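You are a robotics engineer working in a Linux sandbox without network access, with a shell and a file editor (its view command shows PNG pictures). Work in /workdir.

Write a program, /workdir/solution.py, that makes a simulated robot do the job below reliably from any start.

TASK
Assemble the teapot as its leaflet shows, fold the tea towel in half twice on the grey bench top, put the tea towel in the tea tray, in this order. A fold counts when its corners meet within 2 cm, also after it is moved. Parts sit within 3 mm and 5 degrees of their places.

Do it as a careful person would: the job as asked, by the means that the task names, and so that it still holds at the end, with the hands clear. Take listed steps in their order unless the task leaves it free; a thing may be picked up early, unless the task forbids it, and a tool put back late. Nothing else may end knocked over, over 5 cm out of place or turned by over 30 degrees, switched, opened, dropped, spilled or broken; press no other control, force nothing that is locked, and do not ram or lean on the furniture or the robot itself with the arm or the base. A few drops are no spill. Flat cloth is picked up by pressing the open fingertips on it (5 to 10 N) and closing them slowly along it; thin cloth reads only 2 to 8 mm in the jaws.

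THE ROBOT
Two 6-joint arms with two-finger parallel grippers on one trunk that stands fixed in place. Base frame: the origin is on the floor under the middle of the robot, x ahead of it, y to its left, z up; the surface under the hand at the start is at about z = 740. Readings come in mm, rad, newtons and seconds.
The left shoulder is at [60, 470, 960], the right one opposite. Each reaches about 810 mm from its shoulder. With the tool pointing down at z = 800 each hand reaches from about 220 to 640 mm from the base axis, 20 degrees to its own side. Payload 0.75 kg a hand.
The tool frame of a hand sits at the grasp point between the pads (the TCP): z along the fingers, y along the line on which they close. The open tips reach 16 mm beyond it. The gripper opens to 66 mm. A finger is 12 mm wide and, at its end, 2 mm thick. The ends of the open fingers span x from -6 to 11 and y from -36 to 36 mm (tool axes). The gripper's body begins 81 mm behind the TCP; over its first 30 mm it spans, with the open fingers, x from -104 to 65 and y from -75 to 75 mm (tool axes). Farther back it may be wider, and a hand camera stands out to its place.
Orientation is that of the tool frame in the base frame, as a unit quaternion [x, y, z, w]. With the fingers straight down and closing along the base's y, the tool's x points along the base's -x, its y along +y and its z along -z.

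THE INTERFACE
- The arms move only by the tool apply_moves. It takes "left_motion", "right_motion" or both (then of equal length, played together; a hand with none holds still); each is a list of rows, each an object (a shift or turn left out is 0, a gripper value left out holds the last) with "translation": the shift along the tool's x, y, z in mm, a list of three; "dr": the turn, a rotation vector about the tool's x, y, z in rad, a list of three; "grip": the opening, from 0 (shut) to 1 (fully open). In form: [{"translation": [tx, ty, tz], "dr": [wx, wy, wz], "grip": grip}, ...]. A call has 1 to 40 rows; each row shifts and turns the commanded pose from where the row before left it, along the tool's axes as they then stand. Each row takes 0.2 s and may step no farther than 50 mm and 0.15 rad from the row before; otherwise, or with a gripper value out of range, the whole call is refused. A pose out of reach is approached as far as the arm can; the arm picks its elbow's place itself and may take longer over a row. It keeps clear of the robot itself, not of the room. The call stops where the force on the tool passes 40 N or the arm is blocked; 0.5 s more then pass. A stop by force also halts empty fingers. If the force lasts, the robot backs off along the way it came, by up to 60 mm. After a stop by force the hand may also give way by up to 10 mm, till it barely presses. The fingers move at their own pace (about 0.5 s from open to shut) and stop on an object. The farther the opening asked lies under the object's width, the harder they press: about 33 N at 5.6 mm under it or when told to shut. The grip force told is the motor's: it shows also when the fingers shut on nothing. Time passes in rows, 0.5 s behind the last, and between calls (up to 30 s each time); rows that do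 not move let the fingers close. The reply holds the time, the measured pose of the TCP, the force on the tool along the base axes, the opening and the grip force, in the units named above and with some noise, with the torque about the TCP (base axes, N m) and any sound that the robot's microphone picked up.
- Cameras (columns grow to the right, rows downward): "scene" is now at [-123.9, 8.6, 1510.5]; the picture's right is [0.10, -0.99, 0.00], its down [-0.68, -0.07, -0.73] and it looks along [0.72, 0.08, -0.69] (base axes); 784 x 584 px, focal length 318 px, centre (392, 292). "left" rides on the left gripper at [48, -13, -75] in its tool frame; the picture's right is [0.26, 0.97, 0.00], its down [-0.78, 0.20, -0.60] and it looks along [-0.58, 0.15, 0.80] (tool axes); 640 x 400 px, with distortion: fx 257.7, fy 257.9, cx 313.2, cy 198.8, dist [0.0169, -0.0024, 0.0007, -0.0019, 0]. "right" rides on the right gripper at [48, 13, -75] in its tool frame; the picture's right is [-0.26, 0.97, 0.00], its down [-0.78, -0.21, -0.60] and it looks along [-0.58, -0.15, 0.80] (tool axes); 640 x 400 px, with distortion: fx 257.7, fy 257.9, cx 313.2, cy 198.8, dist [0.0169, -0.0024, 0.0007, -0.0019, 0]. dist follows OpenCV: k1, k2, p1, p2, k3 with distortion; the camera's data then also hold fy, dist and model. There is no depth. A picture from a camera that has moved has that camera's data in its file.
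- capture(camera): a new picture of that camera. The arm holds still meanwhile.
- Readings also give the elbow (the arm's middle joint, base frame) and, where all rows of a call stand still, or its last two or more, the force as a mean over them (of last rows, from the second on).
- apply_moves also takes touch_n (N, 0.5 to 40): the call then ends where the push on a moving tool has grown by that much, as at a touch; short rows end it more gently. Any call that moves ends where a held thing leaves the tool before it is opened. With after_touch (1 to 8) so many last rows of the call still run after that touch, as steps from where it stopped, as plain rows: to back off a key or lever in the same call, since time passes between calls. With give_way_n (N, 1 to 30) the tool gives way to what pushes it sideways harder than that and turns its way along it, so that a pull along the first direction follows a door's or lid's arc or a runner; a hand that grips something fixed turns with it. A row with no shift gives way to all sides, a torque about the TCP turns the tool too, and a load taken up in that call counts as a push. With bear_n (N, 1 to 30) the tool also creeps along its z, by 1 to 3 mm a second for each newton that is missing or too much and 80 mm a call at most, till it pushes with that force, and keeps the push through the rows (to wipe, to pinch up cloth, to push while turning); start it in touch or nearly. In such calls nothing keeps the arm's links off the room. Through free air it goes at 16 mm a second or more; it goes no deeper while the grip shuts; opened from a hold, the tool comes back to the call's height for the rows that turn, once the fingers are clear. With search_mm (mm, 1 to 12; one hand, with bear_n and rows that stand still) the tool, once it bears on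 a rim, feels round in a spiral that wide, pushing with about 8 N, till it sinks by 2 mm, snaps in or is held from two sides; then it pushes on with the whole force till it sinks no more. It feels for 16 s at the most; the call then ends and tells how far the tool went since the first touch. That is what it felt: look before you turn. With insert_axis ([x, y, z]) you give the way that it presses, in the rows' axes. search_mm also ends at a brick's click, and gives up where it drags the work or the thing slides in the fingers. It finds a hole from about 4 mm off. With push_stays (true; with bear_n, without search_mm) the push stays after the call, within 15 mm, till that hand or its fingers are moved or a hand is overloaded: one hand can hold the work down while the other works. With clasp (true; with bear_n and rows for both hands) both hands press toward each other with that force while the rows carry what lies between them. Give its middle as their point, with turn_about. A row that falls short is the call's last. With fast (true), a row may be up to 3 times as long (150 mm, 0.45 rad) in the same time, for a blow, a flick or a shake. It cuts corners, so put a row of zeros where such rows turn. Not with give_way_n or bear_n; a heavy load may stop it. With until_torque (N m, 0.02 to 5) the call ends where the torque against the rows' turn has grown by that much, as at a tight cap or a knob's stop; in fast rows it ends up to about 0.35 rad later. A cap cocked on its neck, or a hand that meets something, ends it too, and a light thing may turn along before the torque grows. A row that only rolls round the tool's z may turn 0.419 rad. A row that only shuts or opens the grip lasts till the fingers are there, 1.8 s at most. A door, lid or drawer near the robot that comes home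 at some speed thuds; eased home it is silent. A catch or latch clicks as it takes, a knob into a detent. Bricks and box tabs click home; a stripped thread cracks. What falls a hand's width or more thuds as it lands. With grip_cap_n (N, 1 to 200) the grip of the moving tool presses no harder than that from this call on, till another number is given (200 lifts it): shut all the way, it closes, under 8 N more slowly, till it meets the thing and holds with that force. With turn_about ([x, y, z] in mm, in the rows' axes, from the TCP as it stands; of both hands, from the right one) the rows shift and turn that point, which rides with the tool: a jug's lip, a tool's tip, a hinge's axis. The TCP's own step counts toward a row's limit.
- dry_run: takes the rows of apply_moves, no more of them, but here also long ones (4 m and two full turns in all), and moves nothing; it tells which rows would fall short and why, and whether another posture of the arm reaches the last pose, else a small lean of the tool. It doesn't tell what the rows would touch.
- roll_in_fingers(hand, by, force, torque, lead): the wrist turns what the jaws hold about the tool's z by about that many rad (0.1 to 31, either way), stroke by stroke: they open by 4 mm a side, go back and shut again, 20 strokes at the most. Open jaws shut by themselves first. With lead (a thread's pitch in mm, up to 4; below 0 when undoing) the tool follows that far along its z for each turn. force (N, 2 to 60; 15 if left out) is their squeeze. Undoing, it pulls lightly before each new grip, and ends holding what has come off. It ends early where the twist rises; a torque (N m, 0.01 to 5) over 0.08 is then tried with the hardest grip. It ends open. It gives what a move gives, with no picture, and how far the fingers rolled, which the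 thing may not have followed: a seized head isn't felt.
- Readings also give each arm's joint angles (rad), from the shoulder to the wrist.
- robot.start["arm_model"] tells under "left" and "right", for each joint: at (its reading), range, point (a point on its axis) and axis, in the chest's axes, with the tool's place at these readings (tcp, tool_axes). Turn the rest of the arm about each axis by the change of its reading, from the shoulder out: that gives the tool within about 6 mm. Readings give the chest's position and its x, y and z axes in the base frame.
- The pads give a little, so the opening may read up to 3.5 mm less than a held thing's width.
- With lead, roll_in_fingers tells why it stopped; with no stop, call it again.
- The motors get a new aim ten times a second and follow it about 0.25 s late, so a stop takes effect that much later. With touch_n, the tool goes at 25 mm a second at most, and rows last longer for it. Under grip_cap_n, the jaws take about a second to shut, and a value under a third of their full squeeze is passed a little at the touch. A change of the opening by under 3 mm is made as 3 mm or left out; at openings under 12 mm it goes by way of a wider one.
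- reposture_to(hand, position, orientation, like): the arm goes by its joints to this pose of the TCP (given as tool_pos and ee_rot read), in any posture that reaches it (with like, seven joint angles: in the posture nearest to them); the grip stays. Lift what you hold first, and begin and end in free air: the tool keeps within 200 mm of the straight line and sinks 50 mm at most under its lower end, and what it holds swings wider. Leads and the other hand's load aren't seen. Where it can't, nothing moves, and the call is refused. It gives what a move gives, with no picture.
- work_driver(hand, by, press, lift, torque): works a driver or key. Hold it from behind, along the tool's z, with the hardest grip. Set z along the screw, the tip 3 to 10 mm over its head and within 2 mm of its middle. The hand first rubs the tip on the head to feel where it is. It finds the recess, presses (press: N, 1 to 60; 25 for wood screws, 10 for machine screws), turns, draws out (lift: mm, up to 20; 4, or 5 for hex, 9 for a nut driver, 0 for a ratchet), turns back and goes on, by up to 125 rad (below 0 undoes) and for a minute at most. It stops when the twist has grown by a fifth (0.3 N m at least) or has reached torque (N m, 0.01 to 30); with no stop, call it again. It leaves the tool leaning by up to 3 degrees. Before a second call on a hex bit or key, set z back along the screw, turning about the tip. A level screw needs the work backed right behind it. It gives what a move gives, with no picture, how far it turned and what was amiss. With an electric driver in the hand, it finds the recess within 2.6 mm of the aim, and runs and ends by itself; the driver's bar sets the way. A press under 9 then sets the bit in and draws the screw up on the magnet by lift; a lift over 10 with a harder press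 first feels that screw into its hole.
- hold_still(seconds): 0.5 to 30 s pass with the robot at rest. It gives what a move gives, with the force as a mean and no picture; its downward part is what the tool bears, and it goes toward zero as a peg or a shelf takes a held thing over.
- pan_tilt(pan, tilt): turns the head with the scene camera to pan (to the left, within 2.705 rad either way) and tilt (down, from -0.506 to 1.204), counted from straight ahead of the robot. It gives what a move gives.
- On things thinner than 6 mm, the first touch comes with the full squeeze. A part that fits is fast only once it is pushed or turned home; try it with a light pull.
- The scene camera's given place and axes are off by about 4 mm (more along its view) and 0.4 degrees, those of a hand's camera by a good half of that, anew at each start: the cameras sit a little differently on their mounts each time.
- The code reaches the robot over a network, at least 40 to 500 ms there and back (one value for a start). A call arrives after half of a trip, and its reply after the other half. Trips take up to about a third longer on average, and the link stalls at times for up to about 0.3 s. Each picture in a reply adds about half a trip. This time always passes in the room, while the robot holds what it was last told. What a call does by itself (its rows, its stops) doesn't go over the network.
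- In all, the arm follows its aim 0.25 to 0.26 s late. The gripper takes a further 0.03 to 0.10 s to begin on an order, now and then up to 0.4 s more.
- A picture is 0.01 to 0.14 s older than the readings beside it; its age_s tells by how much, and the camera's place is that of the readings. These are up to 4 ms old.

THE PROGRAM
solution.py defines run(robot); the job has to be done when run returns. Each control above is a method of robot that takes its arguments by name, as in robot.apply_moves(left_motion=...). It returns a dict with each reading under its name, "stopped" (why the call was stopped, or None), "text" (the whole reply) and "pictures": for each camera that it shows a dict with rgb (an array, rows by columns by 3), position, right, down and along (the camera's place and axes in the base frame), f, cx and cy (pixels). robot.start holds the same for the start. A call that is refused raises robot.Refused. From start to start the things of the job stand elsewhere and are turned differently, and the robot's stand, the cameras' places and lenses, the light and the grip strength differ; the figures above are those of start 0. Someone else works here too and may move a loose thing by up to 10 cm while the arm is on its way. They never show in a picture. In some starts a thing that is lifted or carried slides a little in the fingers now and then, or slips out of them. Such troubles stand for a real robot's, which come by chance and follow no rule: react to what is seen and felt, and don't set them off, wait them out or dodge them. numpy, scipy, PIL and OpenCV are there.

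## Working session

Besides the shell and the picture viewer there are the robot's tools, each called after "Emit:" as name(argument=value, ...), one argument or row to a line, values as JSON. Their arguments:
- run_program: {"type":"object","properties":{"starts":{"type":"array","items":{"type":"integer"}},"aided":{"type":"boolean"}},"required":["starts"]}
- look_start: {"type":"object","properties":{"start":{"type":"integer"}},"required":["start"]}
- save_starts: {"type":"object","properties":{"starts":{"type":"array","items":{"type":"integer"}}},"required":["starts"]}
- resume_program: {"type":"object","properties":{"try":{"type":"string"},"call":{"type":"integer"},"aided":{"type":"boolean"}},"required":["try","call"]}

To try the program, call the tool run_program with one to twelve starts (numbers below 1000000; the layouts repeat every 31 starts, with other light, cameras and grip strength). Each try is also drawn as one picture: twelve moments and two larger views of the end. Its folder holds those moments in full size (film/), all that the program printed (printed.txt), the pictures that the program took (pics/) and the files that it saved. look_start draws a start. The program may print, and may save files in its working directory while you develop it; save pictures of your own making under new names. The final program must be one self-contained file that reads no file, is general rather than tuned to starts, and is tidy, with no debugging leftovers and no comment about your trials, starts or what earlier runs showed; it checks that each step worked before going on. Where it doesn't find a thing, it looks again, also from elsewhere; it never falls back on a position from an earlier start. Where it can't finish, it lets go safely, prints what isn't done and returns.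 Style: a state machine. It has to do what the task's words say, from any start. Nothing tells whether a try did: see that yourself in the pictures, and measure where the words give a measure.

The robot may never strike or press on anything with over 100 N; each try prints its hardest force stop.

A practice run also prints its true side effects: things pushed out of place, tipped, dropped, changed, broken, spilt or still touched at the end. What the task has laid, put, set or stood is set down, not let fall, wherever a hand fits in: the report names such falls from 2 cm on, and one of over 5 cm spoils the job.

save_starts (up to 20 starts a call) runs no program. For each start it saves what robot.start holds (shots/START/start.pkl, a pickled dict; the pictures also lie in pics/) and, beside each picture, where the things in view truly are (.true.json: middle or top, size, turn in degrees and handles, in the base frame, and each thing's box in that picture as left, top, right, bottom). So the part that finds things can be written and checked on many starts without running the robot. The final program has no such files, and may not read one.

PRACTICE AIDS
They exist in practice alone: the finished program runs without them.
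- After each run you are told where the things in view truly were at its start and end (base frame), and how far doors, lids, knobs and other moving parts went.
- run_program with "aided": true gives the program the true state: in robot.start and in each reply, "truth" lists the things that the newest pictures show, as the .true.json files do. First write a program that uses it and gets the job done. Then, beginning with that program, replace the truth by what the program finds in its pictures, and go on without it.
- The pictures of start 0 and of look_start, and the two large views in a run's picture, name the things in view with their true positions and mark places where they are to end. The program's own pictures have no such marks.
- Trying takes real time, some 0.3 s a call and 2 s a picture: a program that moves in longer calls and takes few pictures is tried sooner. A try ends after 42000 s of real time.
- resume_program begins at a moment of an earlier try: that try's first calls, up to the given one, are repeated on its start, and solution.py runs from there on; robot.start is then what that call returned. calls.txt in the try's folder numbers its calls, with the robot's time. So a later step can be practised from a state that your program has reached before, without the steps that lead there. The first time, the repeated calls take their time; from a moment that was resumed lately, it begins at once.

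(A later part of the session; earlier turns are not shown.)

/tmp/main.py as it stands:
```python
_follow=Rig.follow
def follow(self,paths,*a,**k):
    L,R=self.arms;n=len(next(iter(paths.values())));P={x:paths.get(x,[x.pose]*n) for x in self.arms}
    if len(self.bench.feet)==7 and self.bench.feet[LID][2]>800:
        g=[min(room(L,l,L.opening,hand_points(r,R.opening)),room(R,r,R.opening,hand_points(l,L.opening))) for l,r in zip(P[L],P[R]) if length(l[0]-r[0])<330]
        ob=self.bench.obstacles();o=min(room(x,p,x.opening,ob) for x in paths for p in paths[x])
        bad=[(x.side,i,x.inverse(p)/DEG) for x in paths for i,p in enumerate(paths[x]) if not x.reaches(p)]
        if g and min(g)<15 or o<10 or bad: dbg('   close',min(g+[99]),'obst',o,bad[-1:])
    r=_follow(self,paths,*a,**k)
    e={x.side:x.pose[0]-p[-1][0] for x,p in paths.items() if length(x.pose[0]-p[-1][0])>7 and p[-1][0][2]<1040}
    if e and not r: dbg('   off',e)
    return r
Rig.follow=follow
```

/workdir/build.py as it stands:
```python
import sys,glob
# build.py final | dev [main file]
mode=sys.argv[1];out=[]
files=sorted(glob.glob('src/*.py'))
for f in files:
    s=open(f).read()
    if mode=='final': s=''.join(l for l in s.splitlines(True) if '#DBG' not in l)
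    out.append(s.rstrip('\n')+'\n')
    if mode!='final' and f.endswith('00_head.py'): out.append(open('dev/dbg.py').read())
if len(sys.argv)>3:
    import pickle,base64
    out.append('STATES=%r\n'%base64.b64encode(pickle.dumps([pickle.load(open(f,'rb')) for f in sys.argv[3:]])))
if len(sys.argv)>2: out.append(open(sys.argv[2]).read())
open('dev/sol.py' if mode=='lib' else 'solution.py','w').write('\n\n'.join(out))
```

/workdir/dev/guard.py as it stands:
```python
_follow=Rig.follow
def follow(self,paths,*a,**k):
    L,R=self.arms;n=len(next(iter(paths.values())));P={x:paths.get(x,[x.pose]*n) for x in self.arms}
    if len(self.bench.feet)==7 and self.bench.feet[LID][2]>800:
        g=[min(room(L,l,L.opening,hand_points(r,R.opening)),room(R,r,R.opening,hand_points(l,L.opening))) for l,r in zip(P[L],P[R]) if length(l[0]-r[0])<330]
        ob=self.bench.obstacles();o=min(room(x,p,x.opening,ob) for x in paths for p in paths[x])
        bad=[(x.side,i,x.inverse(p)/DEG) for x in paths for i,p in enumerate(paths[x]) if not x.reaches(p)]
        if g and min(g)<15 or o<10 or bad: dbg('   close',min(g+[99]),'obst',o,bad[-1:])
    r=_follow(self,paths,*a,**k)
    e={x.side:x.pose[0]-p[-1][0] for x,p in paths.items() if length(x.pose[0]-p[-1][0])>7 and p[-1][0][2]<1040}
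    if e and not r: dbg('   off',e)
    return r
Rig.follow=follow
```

```bash
cd /workdir && wc -l src/*.py && cat src/75_assembly.py
```

```text
    65 src/00_head.py
   254 src/10_arm.py
   133 src/20_view.py
   217 src/30_parts.py
    65 src/40_calib.py
   197 src/50_bench.py
    57 src/60_grasp.py
   111 src/70_worker.py
   347 src/75_assembly.py
    90 src/80_cloth.py
   170 src/82_handwork.py
   300 src/85_folding.py
   166 src/90_job.py
  2172 total
# ---------------------------------------------------------------- assembling the teapot

class Assembly:
    """Puts the teapot together on its base, part by part."""

    def __init__(self, worker):
        self.worker, self.bench = worker, worker.bench
        self.built = [BASE]
        self.part = DISH            # the part in hand, or about to be taken
        self.arm = None             # the arm that handles it
        self.axes = None            # the tool's axes for taking it and for putting it down
        self.seen = None            # the last sighting of it from close by
        self.hold = None            # its foot and axes in the tool frame
        self.goal = None            # where it is to stand, unless that is its seat

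    @property
    def builder(self):
        return min(self.worker.arms, key=lambda arm: length(arm.shoulder - self.bench.feet[BASE]))

    @property
    def seat(self):
        fit = FITS[self.part]
        # The play in the seat is used to keep the stack over the middle of the base.
        socket, base = self.bench.feet[fit.socket if fit.socket in self.built else BASE], self.bench.feet[BASE]
        off = at_height(socket - base, 0)
        return at_height(socket - off * min(0.8 / (length(off) + 1e-6), 1), base[2] + fit.seat)

    @property
    def landmark(self):
        """The part by which the stack is best recognised."""
        return [part for part in self.built if part.radius > 40][-1]

    def sighting(self, view, part, reach, screens=None):
        poses = self.bench.poses
        return Sighting(view, part, poses[part], {**poses, **(screens or {})}).search(reach)

    def shift_stack(self, foot):
        shift = at_height(foot - self.bench.feet[self.landmark], 0)
        self.bench.feet.update({part: self.bench.feet[part] + shift for part in self.built})

    def look_for(self, scene, part):
        """The part as the scene camera shows it: near its last place, or else anywhere on the bench."""
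        seen = self.sighting(scene, part, 3).refine()
        if seen.merit < GOOD_MATCH:
            seen = scan(scene, part, self.bench.feet[part][2] if part in self.built else BENCH)
        dbg("around", part.name, seen.merit, seen.foot, seen.tilt / DEG, bearing(seen.axes[:, 2]) / DEG, dbg_true(part))  #DBG
        if seen.merit < GOOD_MATCH:
            raise StepFailed(f"the {part.name} is not to be seen")
        return seen

    def find_stack(self, scene):
        self.shift_stack(self.look_for(scene, self.landmark).foot)
        self.bench.handle = handle_bearing(scene, self.bench.feet[TEAPOT])

    def find_standing(self, scene, part):
        seen = self.look_for(scene, part)
        if part is self.part and length(seen.foot - self.seat) < 20:
            self.bench.note(part, self.seat, UPRIGHT)
        else:
            seen = Sighting(scene, part, (self.bench.on_top(seen.foot), UPRIGHT)).search(3).refine()
            self.bench.note(part, seen.foot, seen.axes)

    def find_fallen(self, scene):
        """Find the strainer, the one part that is tall enough to tip over and roll away."""
        spot = self.bench.find_stray(scene, self.worker.first_scene, STRAINER)
        seen = likeliest(scene, STRAINER, [(pose, 1) for pose in fallen_poses(spot, 24)], 5, 40, self.bench.poses)
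        dbg("fallen", seen.merit, seen.foot, seen.tilt / DEG, bearing(seen.axes[:, 2]) / DEG, dbg_true(STRAINER))  #DBG
        self.bench.note(STRAINER, seen.foot, seen.axes)

    def look_around(self, scene):
        """Find the loose parts and the stack anew."""
        for part in PARTS[len(self.built):]:
            if part is not STRAINER:
                self.find_standing(scene, part)
        self.find_stack(scene)
        if STRAINER not in self.built:
            try:
                self.find_standing(scene, STRAINER)
            except StepFailed:
                self.find_fallen(scene)

    def check_complete(self, scene):
        self.find_stack(scene)
        if length(self.look_for(scene, LID).foot - self.bench.feet[LID]) > 12:
            raise StepFailed("the lid is not on the teapot")

    def holds(self, arm, start, end, onto):
        """The cost and the tool axes at both ends for taking the part from one place to another."""
        part, bench = self.part, self.bench
        around, beside = bench.obstacles(part, *(onto if start[2] > BENCH + 4 else [])), bench.obstacles(part, *onto)
        best = np.inf, None, None
        for lean in LEANS:
            if 2 * lean / DEG > best[0]:
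                break
            across = bench.handle + np.array([90, -90]) * DEG if part is TEAPOT else None
            cost, pick = best_hold(arm, part, start, lean, around, across)
            if pick is not None:
                # With handle and spout in line with the robot, the teapot leaves most room beside it.
                favourite = -arm.sign * 90 * DEG if part is TEAPOT else None
                more, place = best_hold(arm, part, end, lean, beside, favourite=favourite)
                if cost + more < best[0]:
                    best = cost + more, pick, place
        return best

    def hemmed_in(self, part):
        """Whether the teapot, once it stands on the warmer, would leave the hand little room at this part."""
        foot, base = self.bench.feet[part], self.bench.feet[BASE]
        teapot = [base + FITS[TEAPOT].seat * UP + surface(TEAPOT, handle) for handle in (0, np.pi)]
        obstacles = np.concatenate([self.bench.obstacles(part, TEAPOT), *teapot])
        return length(foot - base) < 220 and all(best_hold(self.builder, part, foot, lean, obstacles)[0] > 35
                                                 for lean in LEANS)

    def handy_spots(self):
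        """Free spots for the part, those that suit the builder first."""
        spots = [spot for spot in self.bench.open_spots(80, self.part)
                 if abs(spot[1]) < 250 and length(spot - self.bench.feet[BASE]) > 230]
        return sorted(spots, key=lambda spot: abs(length((spot - self.builder.shoulder)[:2]) - 520) + 0.1 * spot[0])

    def plan(self):
        """Choose the part, the arm and the hold: straight to the seat, or else to a spot that suits the builder."""
        due = PARTS[len(self.built)]
        self.part = next(filter(self.hemmed_in, (STRAINER, LID)), due) if due is TEAPOT else due
        if self.part in self.bench.fallen:
            return self.plan_righting()
        self.arm, self.goal, foot, cost = self.builder, None, self.bench.feet[self.part], np.inf
        if self.part is due:
            cost, *self.axes = self.holds(self.arm, foot, self.seat, self.built)
            if cost < 100 or length(foot - self.seat) < 20 and cost < np.inf:
                return
        giver = min(self.worker.arms, key=lambda arm: length(arm.shoulder - foot))
        for spot in self.handy_spots():
            first, *axes = self.holds(giver, foot, spot, [])
            if first < cost and self.holds(self.builder, spot, self.seat, self.built)[0] < min(cost, 120):
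                self.arm, self.goal, self.axes = giver, spot, axes
                return
        if cost == np.inf:
            raise StepFailed(f"no hand can take the {self.part.name} to its place")

    def plan_righting(self):
        """Choose a hold on the fallen strainer that leans toward its foot, so that a turn of the wrist stands it up.

        Where there is none, the strainer is first laid down on a better spot.
        """
        pose, obstacles, holds = self.bench.poses[STRAINER], self.bench.obstacles(STRAINER), []
        for arm, way, lean, roll in product(self.worker.arms, (1, -1), np.arange(-45, 61, 5) * DEG,
                                            np.arange(-40, 41, 20) * DEG):
            pick = rot(roll * pose[1][:, 2]) @ tool_axes(bearing(-way * pose[1][:, 2]), way * lean)
            cost = hold_cost(arm, STRAINER, collar_grasp(pose, pick), obstacles) + 100 * (lean < 0)
            if cost < np.inf:
                holds.append((cost + (abs(lean - FALLEN / 2) + abs(roll)) / DEG, arm, pick, way, lean))
        holds.sort(key=lambda hold: hold[0])
        for (_, arm, pick, way, lean), spot in product(holds, self.handy_spots()[:25]):
            turn = np.clip(lean + 45 * DEG, 60 * DEG, FALLEN) if lean >= 0 else 0
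            for aside in (0, 30, -30, 60, -60, 90, -90) if turn or way > 0 else (135, -135, 105, -105, 75, -75):
                place = tool_axes(bearing(spot - arm.shoulder) + aside * DEG, way * (lean - turn))
                landing = on_edge(spot, place @ pick.T @ pose[1])
                if hold_cost(arm, STRAINER, collar_grasp(landing, place), obstacles) < 20:
                    self.arm, self.goal, self.axes = arm, spot, [pick, place]
                    return
        raise StepFailed("no hand can stand the strainer up")

    def unseated_poses(self):
        """The ways in which the part may rest on the rim of its seat: level, or with one side sunk in."""
        depth = min(FITS[self.part].depth, 9)
        angle = depth / (2 * self.part.section[1, 0])
        return [(self.seat + depth * UP, UPRIGHT),
                *((self.seat + depth / 2 * UP, rot(angle * direction(k * 45 * DEG))) for k in range(8))]

    def find_part(self, reach):
        """The part as the hand's camera sees it, where it should be."""
        (foot, axes), view = self.bench.poses[self.part], self.worker.hand_view(self.arm)
        middle, guesses = foot + self.part.height / 2 * axes[:, 2], [((foot, UPRIGHT), 1)]
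        if self.part in self.bench.fallen:
            guesses = [(pose, 1) for pose in fallen_poses(self.bench.on_top(middle), 60)]
        elif length((foot - self.seat)[:2]) < 20:
            guesses = [((self.seat, UPRIGHT), 1)] + [(pose, 0.9) for pose in self.unseated_poses()]
        seen = likeliest(view, self.part, guesses, reach, 25, self.bench.poses)
        dbg("seen", self.part.name, seen.merit, seen.foot, seen.tilt / DEG, bearing(seen.axes[:, 2]) / DEG, dbg_true(self.part))  #DBG
        if seen.merit < (FAIR_MATCH if length(seen.middle - middle) < 8 else GOOD_MATCH):
            raise StepFailed(f"the {self.part.name} is not where it was")
        self.bench.note(self.part, seen.foot, seen.axes)
        self.seen = seen

    def holding(self):
        return self.hold is not None and self.arm.opening > max(FITS[self.part].width - 6, 1.0)

    def over_seat(self):
        """Whether the hand is where a part that left it would have dropped onto its seat."""
        point, axes = self.arm.pose
        return self.hold is not None and length((point + axes @ self.hold[0] - self.seat)[:2]) < 15

    def check_hold(self, swings=(-6, 6, -13, 13)):
        """See that the part is in the fingers, and how far it has slid or swung in them."""
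        if not self.holding():
            raise StepFailed(f"the {self.part.name} is not in the fingers")
        view = self.worker.hand_view(self.arm)
        seen, axes = as_held(view, self.part, self.hold, swings), view.tool[1]
        dbg("hold", self.part.name, self.arm.opening, seen.merit, seen.foot, seen.tilt / DEG, (seen.foot - view.tool[0]) @ axes - self.hold[0], dbg_true(self.part))  #DBG
        if seen.merit > FAIR_MATCH:
            self.hold = (seen.foot - view.tool[0]) @ axes, axes.T @ seen.axes
        return seen

    def approach(self):
        """Look at the part from close by; returns whether it lies the way that the hold was planned for."""
        worker, arm, part = self.worker, self.arm, self.part
        dbg("plan", part.name, arm.side, self.goal, [(round(bearing(-a[:, 0]) / DEG), round(np.arcsin(-a[2, 0]) / DEG)) for a in self.axes])  #DBG
        worker.park(*(other for other in worker.arms if other is not arm))
        worker.grip([arm], MAX_OPENING, grip_cap_n=FITS[part].squeeze)
        pose = self.bench.poses[part]
        worker.travel(arm, vantage(self.grasp(pose)))
        self.find_part(30)
        return part not in self.bench.fallen or length(self.seen.axes[:, 2] - pose[1][:, 2]) < 8 * DEG

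    def grasp(self, pose):
        """The hand's pose on the part in this pose. The fingertips stay above the rim of the seat."""
        fit, (foot, axes) = FITS[self.part], pose
        if self.part in self.bench.fallen:
            return collar_grasp(pose, self.axes[0])
        if length((foot - self.seat)[:2]) < 20:
            foot = at_height(foot, max(foot[2], self.seat[2] + fit.depth + 1.5 - fit.tips))
        return grasp_pose(self.arm, self.part, foot + fit.tips * (axes[:, 2] - UP), self.axes[0])

    def pick(self):
        worker, arm, seen, fit = self.worker, self.arm, self.seen, FITS[self.part]
        grasp = self.grasp((seen.foot, seen.axes))
        worker.grip([arm], fit.gap)
        clear = raised(grasp, self.part.height - fit.tips + 5)
        worker.move(arm, raised(clear, 18), raised(clear, 8), step=12)
        worker.settle(arm, clear, 1.5, 4)
        worker.settle(arm, grasp, 1.2, 4)
        worker.grip([arm], *np.linspace(fit.gap, fit.width, 4)[1:], 0, grip_cap_n=fit.squeeze)
        point, axes = arm.pose
        foot, axis = (seen.foot - point) @ axes, seen.axes[:, 2] @ axes
        squared = rot(np.cross(axis, unit(axis * [1, 0, 1])))   # The jaws centre the part and square it up.
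        self.hold = np.array([foot[0], -arm.sign * fit.aside, foot[2]]), squared @ axes.T @ seen.axes
        worker.shift(arm, (14 + fit.depth * (seen.foot[2] > BENCH + 4)) * UP, step=6)
        self.check_hold()

    def holding_at(self, foot):
        """The pose that has the held part upright on this point; the fallen strainer rocks upright by itself."""
        axes = self.axes[1]
        if self.part in self.bench.fallen:
            foot = on_edge(foot, axes @ self.hold[1])[0]
        else:
            axes = rot(np.cross(axes @ self.hold[1][:, 2], UP)) @ axes
        return foot - axes @ self.hold[0], axes

    def carry_to(self, pose):
        load = self.hold[0] + surface(self.part, self.bench.handle) @ self.hold[1].T
        self.worker.travel(self.arm, pose, self.part, load, step=20)

    def carry(self):
        """Take the part over its seat, and see on the way whether the stack still stands where it did."""
        arm, fit = self.arm, FITS[self.part]
        above = raised(self.holding_at(self.seat), fit.depth + 20)
        back, aside = unit(at_height(above[1][:, 0], 0)), above[1][:, 1]
        obstacles = self.bench.obstacles(self.part)
        shifts = [30 * back + 30 * UP, 150 * back, 110 * aside + 40 * UP, -110 * aside + 40 * UP, 200 * back + 80 * UP]
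        for shift in shifts[self.part is TEAPOT:]:
            pose = above[0] + shift, above[1]
            if arm.reaches(pose) and room(arm, pose, arm.opening, obstacles) > 15:
                self.carry_to(pose)
                held = self.check_hold()
                seen = self.sighting(held.view, self.landmark, 30, {self.part: (held.foot, held.axes)}).refine()
                dbg("stack?", seen.merit, seen.share, seen.foot - self.bench.feet[self.landmark])  #DBG
                if seen.merit > 0.35:
                    if length(seen.foot - self.bench.feet[self.landmark]) > 3 or fit.socket is BASE:
                        self.shift_stack(seen.foot)
                    self.carry_to(raised(self.holding_at(self.seat), fit.depth + 20))
                    return
        raise StepFailed(f"the {self.landmark.name} is not where it was")

    def release(self, foot):
        worker, arm, fit = self.worker, self.arm, FITS[self.part]
        with suppress(StepFailed):      # Fingers that open against the rim of the seat are already off the part.
            worker.grip([arm], fit.width + 4, min(fit.width + 14, MAX_OPENING))
        self.bench.note(self.part, foot, arm.pose[1] @ self.hold[1])
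        self.hold = None
        if self.part is TEAPOT:
            self.bench.handle += bearing(self.axes[1][:, 0]) - bearing(self.axes[0][:, 0])
        point, axes = arm.pose
        worker.shift(arm, 25 * UP, step=6)
        worker.grip([arm], MAX_OPENING)
        worker.move(arm, vantage((point + fit.aside * (0.5 * UP - arm.sign * axes[:, 1]), axes)))

    def set_down(self):
        """Stand the part on the spot from which it is to be taken anew."""
        self.carry_to(raised(self.holding_at(self.goal), 18))
        self.check_hold()
        with suppress(StepFailed):      # A stop this low means that the part already rests on something.
            self.worker.move(self.arm, self.holding_at(self.goal), step=4)
        self.release(self.goal)

    def put_back(self):
        """Stand the held part on the free spot that is nearest to where it came from."""
        bench, lean = self.bench, np.arcsin(-self.axes[1][2, 0])
        headings = [bearing(-self.axes[0][:, 0])] if self.part is TEAPOT else None
        spots = bench.open_spots(self.part.radius + 40, self.part)
        for spot in sorted(spots, key=lambda spot: length(spot - bench.feet[self.part])):
            axes = best_hold(self.arm, self.part, spot, lean, bench.obstacles(self.part), headings)[1]
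            if axes is not None:
                self.goal, self.axes[1] = spot, axes
                return self.set_down()
        raise StepFailed(f"there is no spot to put the {self.part.name} down")

    def insert(self, radius):
        """Lower the part as far as the fingers may follow; if it rests on the rim, circle until it finds the mouth.

        Returns whether it went in and was let go.
        """
        worker, arm, fit = self.worker, self.arm, FITS[self.part]
        self.check_hold(swings=())      # The rim below could be taken for the foot of a part that has swung.
        point, axes = home = self.holding_at(self.seat)
        lowest = max(self.seat[2] + fit.depth + 0.5 - tips_of(home)[2] + 6 * abs(axes[2, 0]), 0)
        inside = max(fit.depth - 7, lowest)
        worker.settle(arm, raised(home, fit.depth + 3), 1.0, 5)
        worker.move(arm, raised(home, inside), step=2)
        dbg("lowered", arm.pose[0] - home[0] - inside * UP, inside, arm.force)  #DBG
        if arm.pose[0][2] - point[2] > inside + 2:
            worker.follow({arm: [(point + radius * min(4 - 4 * t, 1) * direction(6 * np.pi * t) + inside * UP, axes)
                                 for t in np.linspace(0, 1, 22)]})
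            dbg("circled", arm.pose[0] - home[0] - inside * UP, arm.force)  #DBG
        height = arm.pose[0][2] - point[2]
        entered = height < inside + 2.5 and (inside < lowest + 10 or self.check_hold((-15, 15)).tilt < 9 * DEG)
        if entered and inside > lowest:
            worker.move(arm, raised(home, lowest), step=5)
        if entered or radius > 2 and height < 14:
            self.release(self.seat)
            return True
        worker.move(arm, raised(home, fit.depth + 20), step=4)
        return False

    def check_seat(self):
        """Whether the part was seen to sit level in its seat; if so, it counts as built."""
        part, seen = self.part, self.seen
        if length(seen.foot - self.seat) > 20:
            return False
        if self.landmark is BASE:
            base = self.sighting(seen.view, BASE, 8).refine()
            if base.merit > GOOD_MATCH:
                self.shift_stack(base.foot)
        dbg("SEATED", part.name, seen.merit, seen.foot - self.seat, seen.tilt / DEG, dbg_true(part), dbg_true(FITS[part].socket))  #DBG
        if seen.tilt > 2.5 * DEG or abs(seen.foot[2] - self.seat[2]) > 2 or length(seen.foot - self.seat) > 5:
            return False
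        self.bench.feet[part] = at_height(seen.foot, self.seat[2])
        self.built.append(part)
        return True
```

```bash
cd /workdir && ls runs/077* -d && cat dev/lg.sh && cat dev/mk.sh && ls runs/077_start289 runs/077_start289/pics | head -120
```

```text
runs/077_start279
runs/077_start280
runs/077_start283
runs/077_start284
runs/077_start285
runs/077_start286
runs/077_start287
runs/077_start288
runs/077_start289
runs/077_start291
runs/077_start292
runs/077_start293
# lg.sh dir start-pattern end-pattern [exclude]
awk "/$2/{p=1} p&&/$3/{exit} p" runs/$1/log.txt | egrep -v "likeliest|\] (towel|tray|leaflet) |${4:-zzzz}" | sed 's/array//g; s/np.float64//g; s/{}//; s/ open [0-9.]* d01.*d13 [0-9]*//; s/  */ /g; s/741\. //; s/[(),]//g; s/^\[\([0-9]*\) [0-9]*\]/\1/; s/\([0-9][0-9][0-9]\)\.[0-9]*/\1/g' | cut -c1-${W:-190}
# mk.sh "python settings" [states]
(cat dev/guard.py; echo "$1") > /tmp/main.py; shift; python build.py dev /tmp/main.py "$@"
python solution.py
runs/077_start289:
calls.txt
film
film.png
log.txt
pics
printed.txt
solution.py
state104.pkl
state123.pkl
state148.pkl
state166.pkl
state191.pkl
state194.pkl
state197.pkl
state221.pkl
state246.pkl
state257.pkl
state260.pkl
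state271.pkl
state274.pkl
state297.pkl
state301.pkl
state304.pkl
state307.pkl
state310.pkl
state313.pkl
state316.pkl
state319.pkl
state322.pkl
state325.pkl
state328.pkl
state331.pkl
state334.pkl
state337.pkl
state340.pkl
views.pkl

runs/077_start289/pics:
000_left.json
000_left.png
000_right.json
000_right.png
000_scene.json
000_scene.png
005_scene.json
005_scene.png
008_left.json
008_left.png
010_left.json
010_left.png
013_left.json
013_left.png
015_left.json
015_left.png
018_left.json
018_left.png
021_left.json
021_left.png
025_right.json
025_right.png
028_right.json
028_right.png
030_right.json
030_right.png
033_right.json
033_right.png
035_right.json
035_right.png
038_right.json
038_right.png
133_right.json
133_right.png
143_right.json
143_right.png
145_right.json
145_right.png
156_left.json
156_left.png
167_left.json
167_left.png
169_left.json
169_left.png
171_left.json
171_left.png
179_left.json
179_left.png
184_right.json
184_right.png
191_right.json
191_right.png
194_right.json
194_right.png
204_left.json
204_left.png
211_left.json
211_left.png
213_left.json
213_left.png
216_left.json
216_left.png
226_left.json
226_left.png
230_left.json
230_left.png
233_scene.json
233_scene.png
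236_left.json
236_left.png
247_left.json
247_left.png
249_left.json
249_left.png
251_left.json
251_left.png
258_left.json
258_left.png
262_left.json
262_left.png
278_left.json
```

```bash
cd /workdir && cat src/00_head.py src/20_view.py src/30_parts.py
```

```text
"""Assemble the teapot, fold the tea towel twice and lay it in the tea tray.

The robot first finds everything with its cameras and calibrates both arms on what it sees and touches.
Job, at the end of this file, is the state machine; the sections before it hold what its states use.
Lengths are in mm and angles in rad, in the robot's base frame unless said otherwise.
"""
from collections import namedtuple
from contextlib import suppress
from itertools import product, takewhile

import cv2
import numpy as np
from scipy.optimize import least_squares
from scipy.spatial import cKDTree
from scipy.spatial.transform import Rotation

DEG = np.pi / 180
BENCH = 740.0
UP = np.array([0.0, 0.0, 1.0])


class StepFailed(Exception):
    """A step did not come out as it should."""


def rot(vector):
    return Rotation.from_rotvec(vector).as_matrix()


def rot_y(angle):
    c, s = np.cos(angle), np.sin(angle)
    return np.array([[c, 0, s], [0, 1, 0], [-s, 0, c]])


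def rot_z(angle):
    c, s = np.cos(angle), np.sin(angle)
    return np.array([[c, -s, 0], [s, c, 0], [0, 0, 1]])


def rotvec(matrix):
    return Rotation.from_matrix(matrix).as_rotvec()


def length(vector):
    return np.linalg.norm(vector, axis=-1)


def unit(vector):
    return vector / (length(vector)[..., None] + 1e-12)


def at_height(point, z):
    return np.array([point[0], point[1], z], float)


def bearing(vector):
    return np.arctan2(vector[1], vector[0])


def direction(angle):
    return np.array([np.cos(angle), np.sin(angle), 0.0])


def wrap(angle, period=2 * np.pi):
    return (angle + period / 2) % period - period / 2
# ---------------------------------------------------------------- pictures

# A finger's edges as the hand camera sees them, and its hull; y counts outward from its pad.
FINGER_EDGES = np.array([[[7.3, 0.0, 15.6], [1.3, -0.1, 15.5]],
                         [[-1.8, 0.2, 12.5], [-22.26, 5.91, -43.5]],
                         [[9.44, 2.83, 13.5], [15.83, 16.83, -18.5]]])
FINGER_HULLS = [np.array([[9.3, 0, 15.6], [-0.7, 0, 15.6], [9.3, 2.5, 15.6], [-28, 7, -58], [19, 24, -35],
                          [5, 34, -62]]),
                np.array([[19, 8, -31], [21, 23, -33], [17, 34, -35], [8, 44, -46], [-25, 60, -66], [-25, 20, -66]])]


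def on_fingers(points, opening):
    """Points of one finger, placed on both in the tool frame."""
    return [(points + [0, opening / 2, 0]) * [1, sign, 1] for sign in (1, -1)]


class View:
    """A picture with the pose of its camera; a hand's picture follows that arm's calibration."""

    def __init__(self, picture, arm=None, joints=None):
        self.rgb = picture["rgb"]
        self.focal = np.array([picture["f"], picture.get("fy", picture["f"])])
        self.centre = np.array([picture["cx"], picture["cy"]])
        self.distortion = np.array(picture.get("dist", np.zeros(5)), float)
        self.arm = arm
        hidden = np.pad(np.zeros(np.subtract(self.rgb.shape[:2], 2), np.uint8), 1, constant_values=1)
        if arm:
            self.joints = arm.joints if joints is None else joints
            self.follow_arm()
            for hull in FINGER_HULLS:
                for points in on_fingers(hull, arm.opening):
                    pixels = self.lens((points - arm.mount[0]) @ arm.mount[1]).astype(np.int32)
                    cv2.fillConvexPoly(hidden, cv2.convexHull(pixels), 1)
        else:
            axes = np.column_stack([picture[key] for key in ("right", "down", "along")])
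            self.given = np.array(picture["position"], float), rot(rotvec(axes))
            self.correct(np.zeros(6))
        self.clear = cv2.dilate(hidden, np.ones((9, 9))) == 0
        self.smooth = cv2.GaussianBlur(self.rgb.astype(np.float32) + 25, (0, 0), 0.7)
        self.tone = np.log(self.smooth)
        slope = cv2.Sobel(self.tone, -1, 1, 0) + 1j * cv2.Sobel(self.tone, -1, 0, 1)
        # The direction across the edges at each pixel, as a complex number with its angle doubled.
        self.grain = (slope ** 2).sum(2) / ((abs(slope) ** 2).sum(2) + 0.05)
        # Lightness, red over green and green over blue, each against the bare bench.
        self.colour = (self.tone - self.bench_tone()) @ np.float32([[1 / 3, 1, 0], [1 / 3, -1, 1], [1 / 3, 0, -1]])

    def follow_arm(self):
        point, axes = self.tool = self.arm.forward(self.joints + self.arm.offset)
        self.eye, self.axes = point + axes @ self.arm.mount[0], axes @ self.arm.mount[1]

    def correct(self, error):
        """Shift and turn the scene camera from its given pose, along its own axes."""
        point, axes = self.given
        self.error, self.eye, self.axes = error, point + axes @ error[:3], axes @ rot(error[3:])

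    def lens(self, points):
        """Pixels of points given in the camera's frame."""
        k1, k2, p1, p2, _ = self.distortion
        x, y = np.moveaxis(points[..., :2] / np.maximum(points[..., 2:], 1), -1, 0)
        r2 = np.minimum(x * x + y * y, 4)
        gain = 1 + k1 * r2 + k2 * r2 * r2 + np.clip(2 * p1 * y + 2 * p2 * x, -0.1, 0.1)
        return np.stack([x * gain + p2 * r2, y * gain + p1 * r2], -1) * self.focal + self.centre

    def project(self, points):
        return self.lens((points - self.eye) @ self.axes)

    def cast(self, pixel, z):
        """The point at height z that a pixel shows."""
        ideal = cv2.undistortPoints(((pixel - self.centre) / self.focal).reshape(1, 1, 2), np.eye(3), self.distortion)
        ray = self.axes @ np.append(ideal, 1)
        return self.eye + ray * (z - self.eye[2]) / min(ray[2], -0.05)

    def sample(self, image, pixels):
        x, y = np.moveaxis(np.rint(pixels).astype(int), -1, 0)
        return image[np.clip(y, 0, image.shape[0] - 1), np.clip(x, 0, image.shape[1] - 1)]

    def colour_at(self, grid):
        return cv2.remap(self.colour, self.project(grid).astype(np.float32), None, cv2.INTER_LINEAR)

    def shows(self, points):
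        return self.sample(self.clear, self.project(points))

    def bench_tone(self):
        pixels = self.project(np.mgrid[260:880:10, -480:560:10, BENCH:BENCH + 1].reshape(3, -1).T)
        tones = self.sample(self.tone, pixels[self.sample(self.clear, pixels)])
        grey = tones[abs(tones[:, 0] - tones[:, 1] - 0.05) < 0.2]
        return np.median(grey if len(grey) > 20 else self.tone[self.clear], axis=0)

    def nearest_edges(self, pixels, normals, reach):
        """How far along each normal the likeliest edge lies, and its weight from 0 to 1."""
        steps = np.arange(-reach - 1, reach + 1.01, 0.5)
        shades = 0
        for side in (-1, 0, 1):
            spots = (pixels + side * normals[:, ::-1] * [1, -1])[:, None] + normals[:, None] * steps[:, None]
            shades += cv2.remap(self.smooth, spots.astype(np.float32), None, cv2.INTER_CUBIC,
                                borderMode=cv2.BORDER_REPLICATE)
        slope = length((shades[:, 2:] - shades[:, :-2]) / shades.mean(1, keepdims=True))
        before, peak, after, steps = slope[:, :-2], slope[:, 1:-1], slope[:, 2:], steps[2:-2]
        merit = np.sqrt(peak) * ((peak >= before) & (peak > after)) * np.exp(-(steps / reach) ** 2)
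        best = np.arange(len(pixels)), merit.argmax(1)
        fine = 0.25 * (after - before)[best] / ((2 * peak - before - after)[best] + 1e-9)
        return steps[best[1]] + np.clip(fine, -0.5, 0.5), np.minimum(peak[best] / 0.1, 1) * (merit[best] > 0)


def normals_of(pixels, ahead):
    return unit((ahead - pixels)[:, ::-1] * [1, -1])


def calibrate_mount(arm, pictures):
    """Find where the camera sits on the hand from the fingers, which stay put in all its pictures."""
    view = View({**pictures[0], "rgb": np.mean([picture["rgb"] for picture in pictures], axis=0)}, arm)
    start, end = np.concatenate(on_fingers(FINGER_EDGES, arm.opening)).transpose(1, 0, 2)
    shares = np.linspace(0, 1, 14)[:, None, None]
    points, ahead = [(start + (end - start) * t).reshape(-1, 3) for t in (shares, shares + 0.01)]
    place, axes = arm.mount

    def mount(change):
        return place + 2 * change[:3], rot(0.25 * DEG * change[3:]) @ axes

    def project(spots, change):
        return view.lens((spots - mount(change)[0]) @ mount(change)[1])

    change = np.zeros(6)
    for reach in (22, 10, 4, 2):
        pixels = project(points, change)
        normals = normals_of(pixels, project(ahead, change))
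        gaps, weights = view.nearest_edges(pixels, normals, reach)
        weights *= ((pixels > 3) & (pixels < np.array(view.rgb.shape[1::-1]) - 4)).all(1)
        change = least_squares(
            lambda c: np.append((((project(points, c) - pixels) * normals).sum(1) - gaps) * weights, 0.3 * c),
            change, loss="soft_l1", f_scale=0.15 * reach).x
    dbg("mount", arm.side, change, np.median(abs(gaps)))  #DBG
    arm.mount = mount(change)
# ---------------------------------------------------------------- the teapot's parts

class Part:
    """A round part, given by its section (radius, height) and recognised by outline and colour.

    creases: corners of the section that show as lines even where they are no silhouette.
    patches: circles (radius, height) on it, each with its colour against the bench.
    """

    def __init__(self, name, section, creases, patches):
        self.name, self.creases, self.patches = name, creases, patches
        self.section = np.array(section, float)
        self.radius, self.height = self.section.max(0)
        solid = np.zeros((420, 280), np.uint8)
        cv2.fillPoly(solid, [np.rint((self.section + [0, 2]) * 4).astype(np.int32)], 1)
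        self.solid = cv2.erode(solid, np.ones((3, 3))) > 0

    def hides(self, points, eye):
        """Which of the points the part hides from the eye, all in its own frame."""
        rays = unit(eye - points)
        first = np.maximum(((UP * self.height / 2 - points) * rays).sum(1) - 70, 1.2)
        spots = points[:, None] + rays[:, None] * (first[:, None] + np.arange(140))[..., None]
        return self.solid[np.clip(spots[..., 2] * 4 + 8.5, 0, 419).astype(int),
                          np.minimum(length(spots[..., :2]) * 4 + 0.5, 279).astype(int)].any(1)

    def outline(self, eye, step):
        """Points on the lines that show from the eye, and points just ahead of them on those lines."""
        far = length(eye[:2]) + 1e-6
        sides = np.roll(self.section, -1, 0) - self.section
        found = []
        for index, (r, z) in enumerate(self.section):
            (dr0, dz0), (dr, dz) = sides[index - 1], sides[index]
            if r == 0:
                continue
            angles = np.linspace(-np.pi, np.pi, int(2 * np.pi * r / step) + 4, endpoint=False)
            below, above = [b * (far * np.cos(angles) - r) > a * (eye[2] - z) for a, b in ((dr0, dz0), (dr, dz))]
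            shown = (below != above) & (dr0 * dz > dz0 * dr) | below & above & (index in self.creases)
            found += [[(r, z, angle), (r, z, angle + 0.01)] for angle in angles[shown]]
            cosine = (r + dr / dz * (eye[2] - z)) / far if dz > 0 else 1
            count = int(np.hypot(dr, dz) / step + 0.5) if abs(cosine) < 0.95 else 0
            found += [[(r + dr * t, z + dz * t, sign * np.arccos(cosine)) for t in np.add(k, (0.5, 0.6)) / count]
                      for k in range(count) for sign in (1, -1)]
        r, z, angle = np.array(found).T
        points, ahead = np.stack([r * np.cos(angle + bearing(eye)), r * np.sin(angle + bearing(eye)), z], -1)
        shown = ~self.hides(points, eye)
        return points[shown], ahead[shown]

    def swatches(self, eye):
        """Visible points on the patches, and their colours."""
        circle = np.array([direction(angle) for angle in np.arange(12) * 30 * DEG])
        points = np.concatenate([r * circle + z * UP for r, z, _ in self.patches])
        colours = np.repeat([colour for _, _, colour in self.patches], len(circle), axis=0)
        shown = ~self.hides(points, eye)
        return points[shown], colours[shown]


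BLACK, STEEL, WHITE = (-0.87, 0.02, 0.0), (-0.35, 0.0, -0.01), (0.38, 0.02, 0.04)
GREEN, CREAM = (-0.83, -0.22, 0.19), (0.19, 0.07, 0.26)
BASE = Part("warmer base",
            [(0, 0), (59.9, 0), (59.9, 4.5), (58.4, 6), (45, 6), (45, 11.5), (43.5, 13), (41, 13), (41, 6), (28, 6),
             (28, 11), (26, 11), (24.6, 9.5), (24.6, 6), (0, 6)],
            [6, 7, 10, 11], [(55, 6, BLACK), (34, 6, BLACK)])
DISH = Part("candle dish", [(0, 0), (23.9, 0), (23.9, 13), (21.1, 13), (19.6, 11.5), (19.6, 4), (0, 4)],
            [2, 4, 5], [(22.5, 13, GREEN), (12, 4, GREEN)])
TEALIGHT = Part("tealight", [(0, 0), (19, 0), (18.5, 16), (0, 16)], [2], [(11, 16, WHITE)])
RING = Part("warmer ring", [(45.6, 1.5), (47, 0), (48.9, 0), (48.9, 45), (47.1, 45), (45.6, 43.5)],
            [3, 5], [(49, 22, STEEL), (45.5, 30, STEEL)])
TEAPOT = Part("teapot",
              [(0, 0), (45, 0), (45, 6), (51.4, 6), (60.3, 22.9), (61.4, 39.5), (60.8, 50.6), (53.2, 67.5),
               (40, 75.4), (28.9, 80.2), (28.9, 92), (25.9, 92), (25.9, 78.2), (50, 50), (40, 10), (0, 10)],
              [9], [(47, 71.5, CREAM), (57, 60, CREAM)])
STRAINER = Part("strainer",
                [(0, 0), (24.4, 0), (24.4, 55.7), (29, 55.7), (29, 66), (28, 67), (22.4, 67), (21, 65.5), (21, 3),
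                 (0, 3)],
                [4, 7], [(24.4, 25, STEEL), (21, 50, BLACK), (29, 61, STEEL)])
LID = Part("lid",
           [(0, 0), (19, 0), (19, 8), (29.8, 8), (29.8, 10), (25.7, 14), (8.7, 14), (8.7, 28.6), (5.4, 32), (0, 32)],
           [6], [(20, 14, CREAM), (4, 32, GREEN)])
PARTS = [BASE, DISH, TEALIGHT, RING, TEAPOT, STRAINER, LID]
UPRIGHT = np.eye(3)
FALLEN = 85.3 * DEG     # the strainer's tilt when it lies on its side
GOOD_MATCH, FAIR_MATCH = 0.42, 0.27


class Sighting:
    """A part's pose as one picture shows it. screens holds the poses of parts that may hide it."""

    def __init__(self, view, part, pose, screens=None):
        self.view, self.part, self.screens = view, part, screens or {}
        self.eye, self.camera_axes = view.eye, view.axes
        self.foot, self.axes = pose
        self.merit = self.share = 0.0

    @property
    def distance(self):
        return length(self.view.eye - self.foot)

    @property
    def middle(self):
        return self.foot + self.axes[:, 2] * self.part.height / 2

    @property
    def tilt(self):
        return np.arccos(min(self.axes[2, 2], 1))

    def unscreened(self, points):
        shown = np.ones(len(points), bool)
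        for part, (foot, axes) in self.screens.items():
            if part is not self.part:
                shown &= ~part.hides((points - foot) @ axes, (self.view.eye - foot) @ axes)
        return shown

    def lines(self):
        """The outline's points, their pixels and the normals there."""
        step = max(2 * self.distance / self.view.focal[0], self.part.radius / 12)
        outline = self.part.outline((self.view.eye - self.foot) @ self.axes, step)
        points, ahead = self.foot + np.array(outline) @ self.axes.T
        shown = self.unscreened(points)
        pixels = self.view.project(points[shown])
        return points[shown], pixels, normals_of(pixels, self.view.project(ahead[shown]))

    def search(self, reach):
        """Slide the part to where outline and colours match best, within so many pixels."""
        view = self.view
        points, pixels, normals = self.lines()
        swatches, colours = self.part.swatches((view.eye - self.foot) @ self.axes)
        swatches = self.foot + swatches @ self.axes.T
        shown = self.unscreened(swatches)
        if len(points) < 10 or not shown.any():
            self.merit = self.share = 0.0
            return self
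        shifts = np.mgrid[-reach:reach + 1, -reach:reach + 1].reshape(2, -1, 1).transpose(1, 2, 0)

        def mean_in_view(values, spots):
            clear = view.sample(view.clear, spots)
            return (values * clear).mean(1) / np.maximum(clear.mean(1), 0.45)

        match = view.sample(view.grain, pixels + shifts) * (normals @ [1, -1j]) ** 2
        spots = view.project(swatches[shown]) + shifts
        spread = [0.7, 0.22, 0.22] if view.arm else [0.4, 0.13, 0.13]
        misfit = length((view.sample(view.colour, spots) - colours[shown]) / spread)
        merit = mean_in_view(match.real, pixels + shifts) * np.sqrt(mean_in_view(1 / (1 + misfit ** 2), spots))
        best = merit.argmax()
        self.merit, self.share = merit[best], view.sample(view.clear, pixels + shifts[best]).mean()
        if self.merit > 0 and reach:
            middle = points.mean(0)
            self.foot = self.foot + view.cast(view.project(middle) + shifts[best], middle[2]) - middle
        return self

    def refine(self, rise=0.3, tip=0.2 * DEG):
        """Fit the outline to the edges. rise and tip: how far height and tilt may be off."""
        view = self.view
        stiffness = np.diag(1 / np.array([20, 20, rise, tip, tip]) ** 2)
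        total = np.zeros(5)
        for reach in (4, 3, 3, 2, 2) if self.distance < 300 else (3, 2, 2, 2):
            points, pixels, normals = self.lines()
            clear = view.sample(view.clear, pixels)
            if clear.sum() < 10:
                break
            gaps, weights = view.nearest_edges(pixels, normals, reach)
            weights *= clear * 10 / clear.sum() / (1 + (3 * gaps / reach) ** 2)
            pivot = self.middle
            motions = [*np.eye(3), *(np.cross(axis, points - pivot) for axis in self.axes.T[:2])]
            slopes = np.array([((view.project(points + motion / 1000) - pixels) * normals).sum(1) * 1000
                               for motion in motions])
            step = np.linalg.solve(slopes * weights @ slopes.T + stiffness, slopes * weights @ gaps - stiffness @ total)
            total += step
            turn = rot(self.axes[:, :2] @ step[3:])
            self.foot, self.axes = pivot + step[:3] + turn @ (self.foot - pivot), turn @ self.axes
        return self.search(0)

    def crispness(self):
        """The merit, weighed by how exactly the outline lies on edges."""
        _, pixels, normals = self.lines()
        clear = self.view.sample(self.view.clear, pixels)
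        if clear.sum() < 10:
            return 0.0
        gaps, weights = self.view.nearest_edges(pixels, normals, 2)
        return self.merit * (weights / (1 + (2 * gaps) ** 2))[clear].mean()


def likeliest(view, part, guesses, reach, stray, screens=None):
    """The best sighting that grows out of these (pose, odds); stray is how far it may move from its guess."""
    def score(pose, odds):
        seen = Sighting(view, part, pose, screens).search(reach).refine(0.6, 0.5 * DEG)
        return (seen.crispness() + 0.04) * odds / (1 + (length(seen.foot - pose[0]) / stray) ** 2), seen

    scores = [score(*guess) for guess in guesses]
    dbg("likeliest", [round(100 * s[0]) for s in scores])  #DBG
    return max(scores, key=lambda scored: scored[0])[1]


def as_held(view, part, hold, swings):
    """The part in the fingers, which may have slid down, or swung by so many degrees, since it lay as in hold."""
    tips, axes = tips_of(view.tool), view.tool[1]
    guesses = []
    for slide, swing in product((0, 2.5, 5, 8), (0, *swings)):
        swung = axes @ rot_y(swing * DEG)
        pose = tips + swung @ (hold[0] - FINGERTIP) - slide * UP, swung @ hold[1]
        guesses.append((pose, (0.7 if slide else 1) * (0.6 if swing else 1)))
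    return likeliest(view, part, guesses, 5, 3.0)


def scan(view, part, height=BENCH):
    """The best match for a part with its foot at this height, anywhere over the bench."""
    cells = np.mgrid[230:880:80, -720:900:100, height:height + 0.5].reshape(3, -1).T
    reaches = (60 * view.focal[0] / np.maximum((cells - view.eye) @ view.axes[:, 2], 300)).astype(int)
    found = [Sighting(view, part, (cell, UPRIGHT)).search(reach)
             for cell, reach, shown in zip(cells, reaches, view.shows(cells)) if shown]
    found.sort(key=lambda sighting: -sighting.merit)
    return max((sighting.search(2).refine() for sighting in found[:4]), key=lambda sighting: sighting.merit)


def fallen_poses(middle, count):
    """The strainer lying on its side over a point, in so many directions."""
    turns = [rot_z(2 * np.pi * k / count) @ rot_y(FALLEN) for k in range(count)]
    return [(middle + 27 * UP - STRAINER.height / 2 * axes[:, 2], axes) for axes in turns]
```

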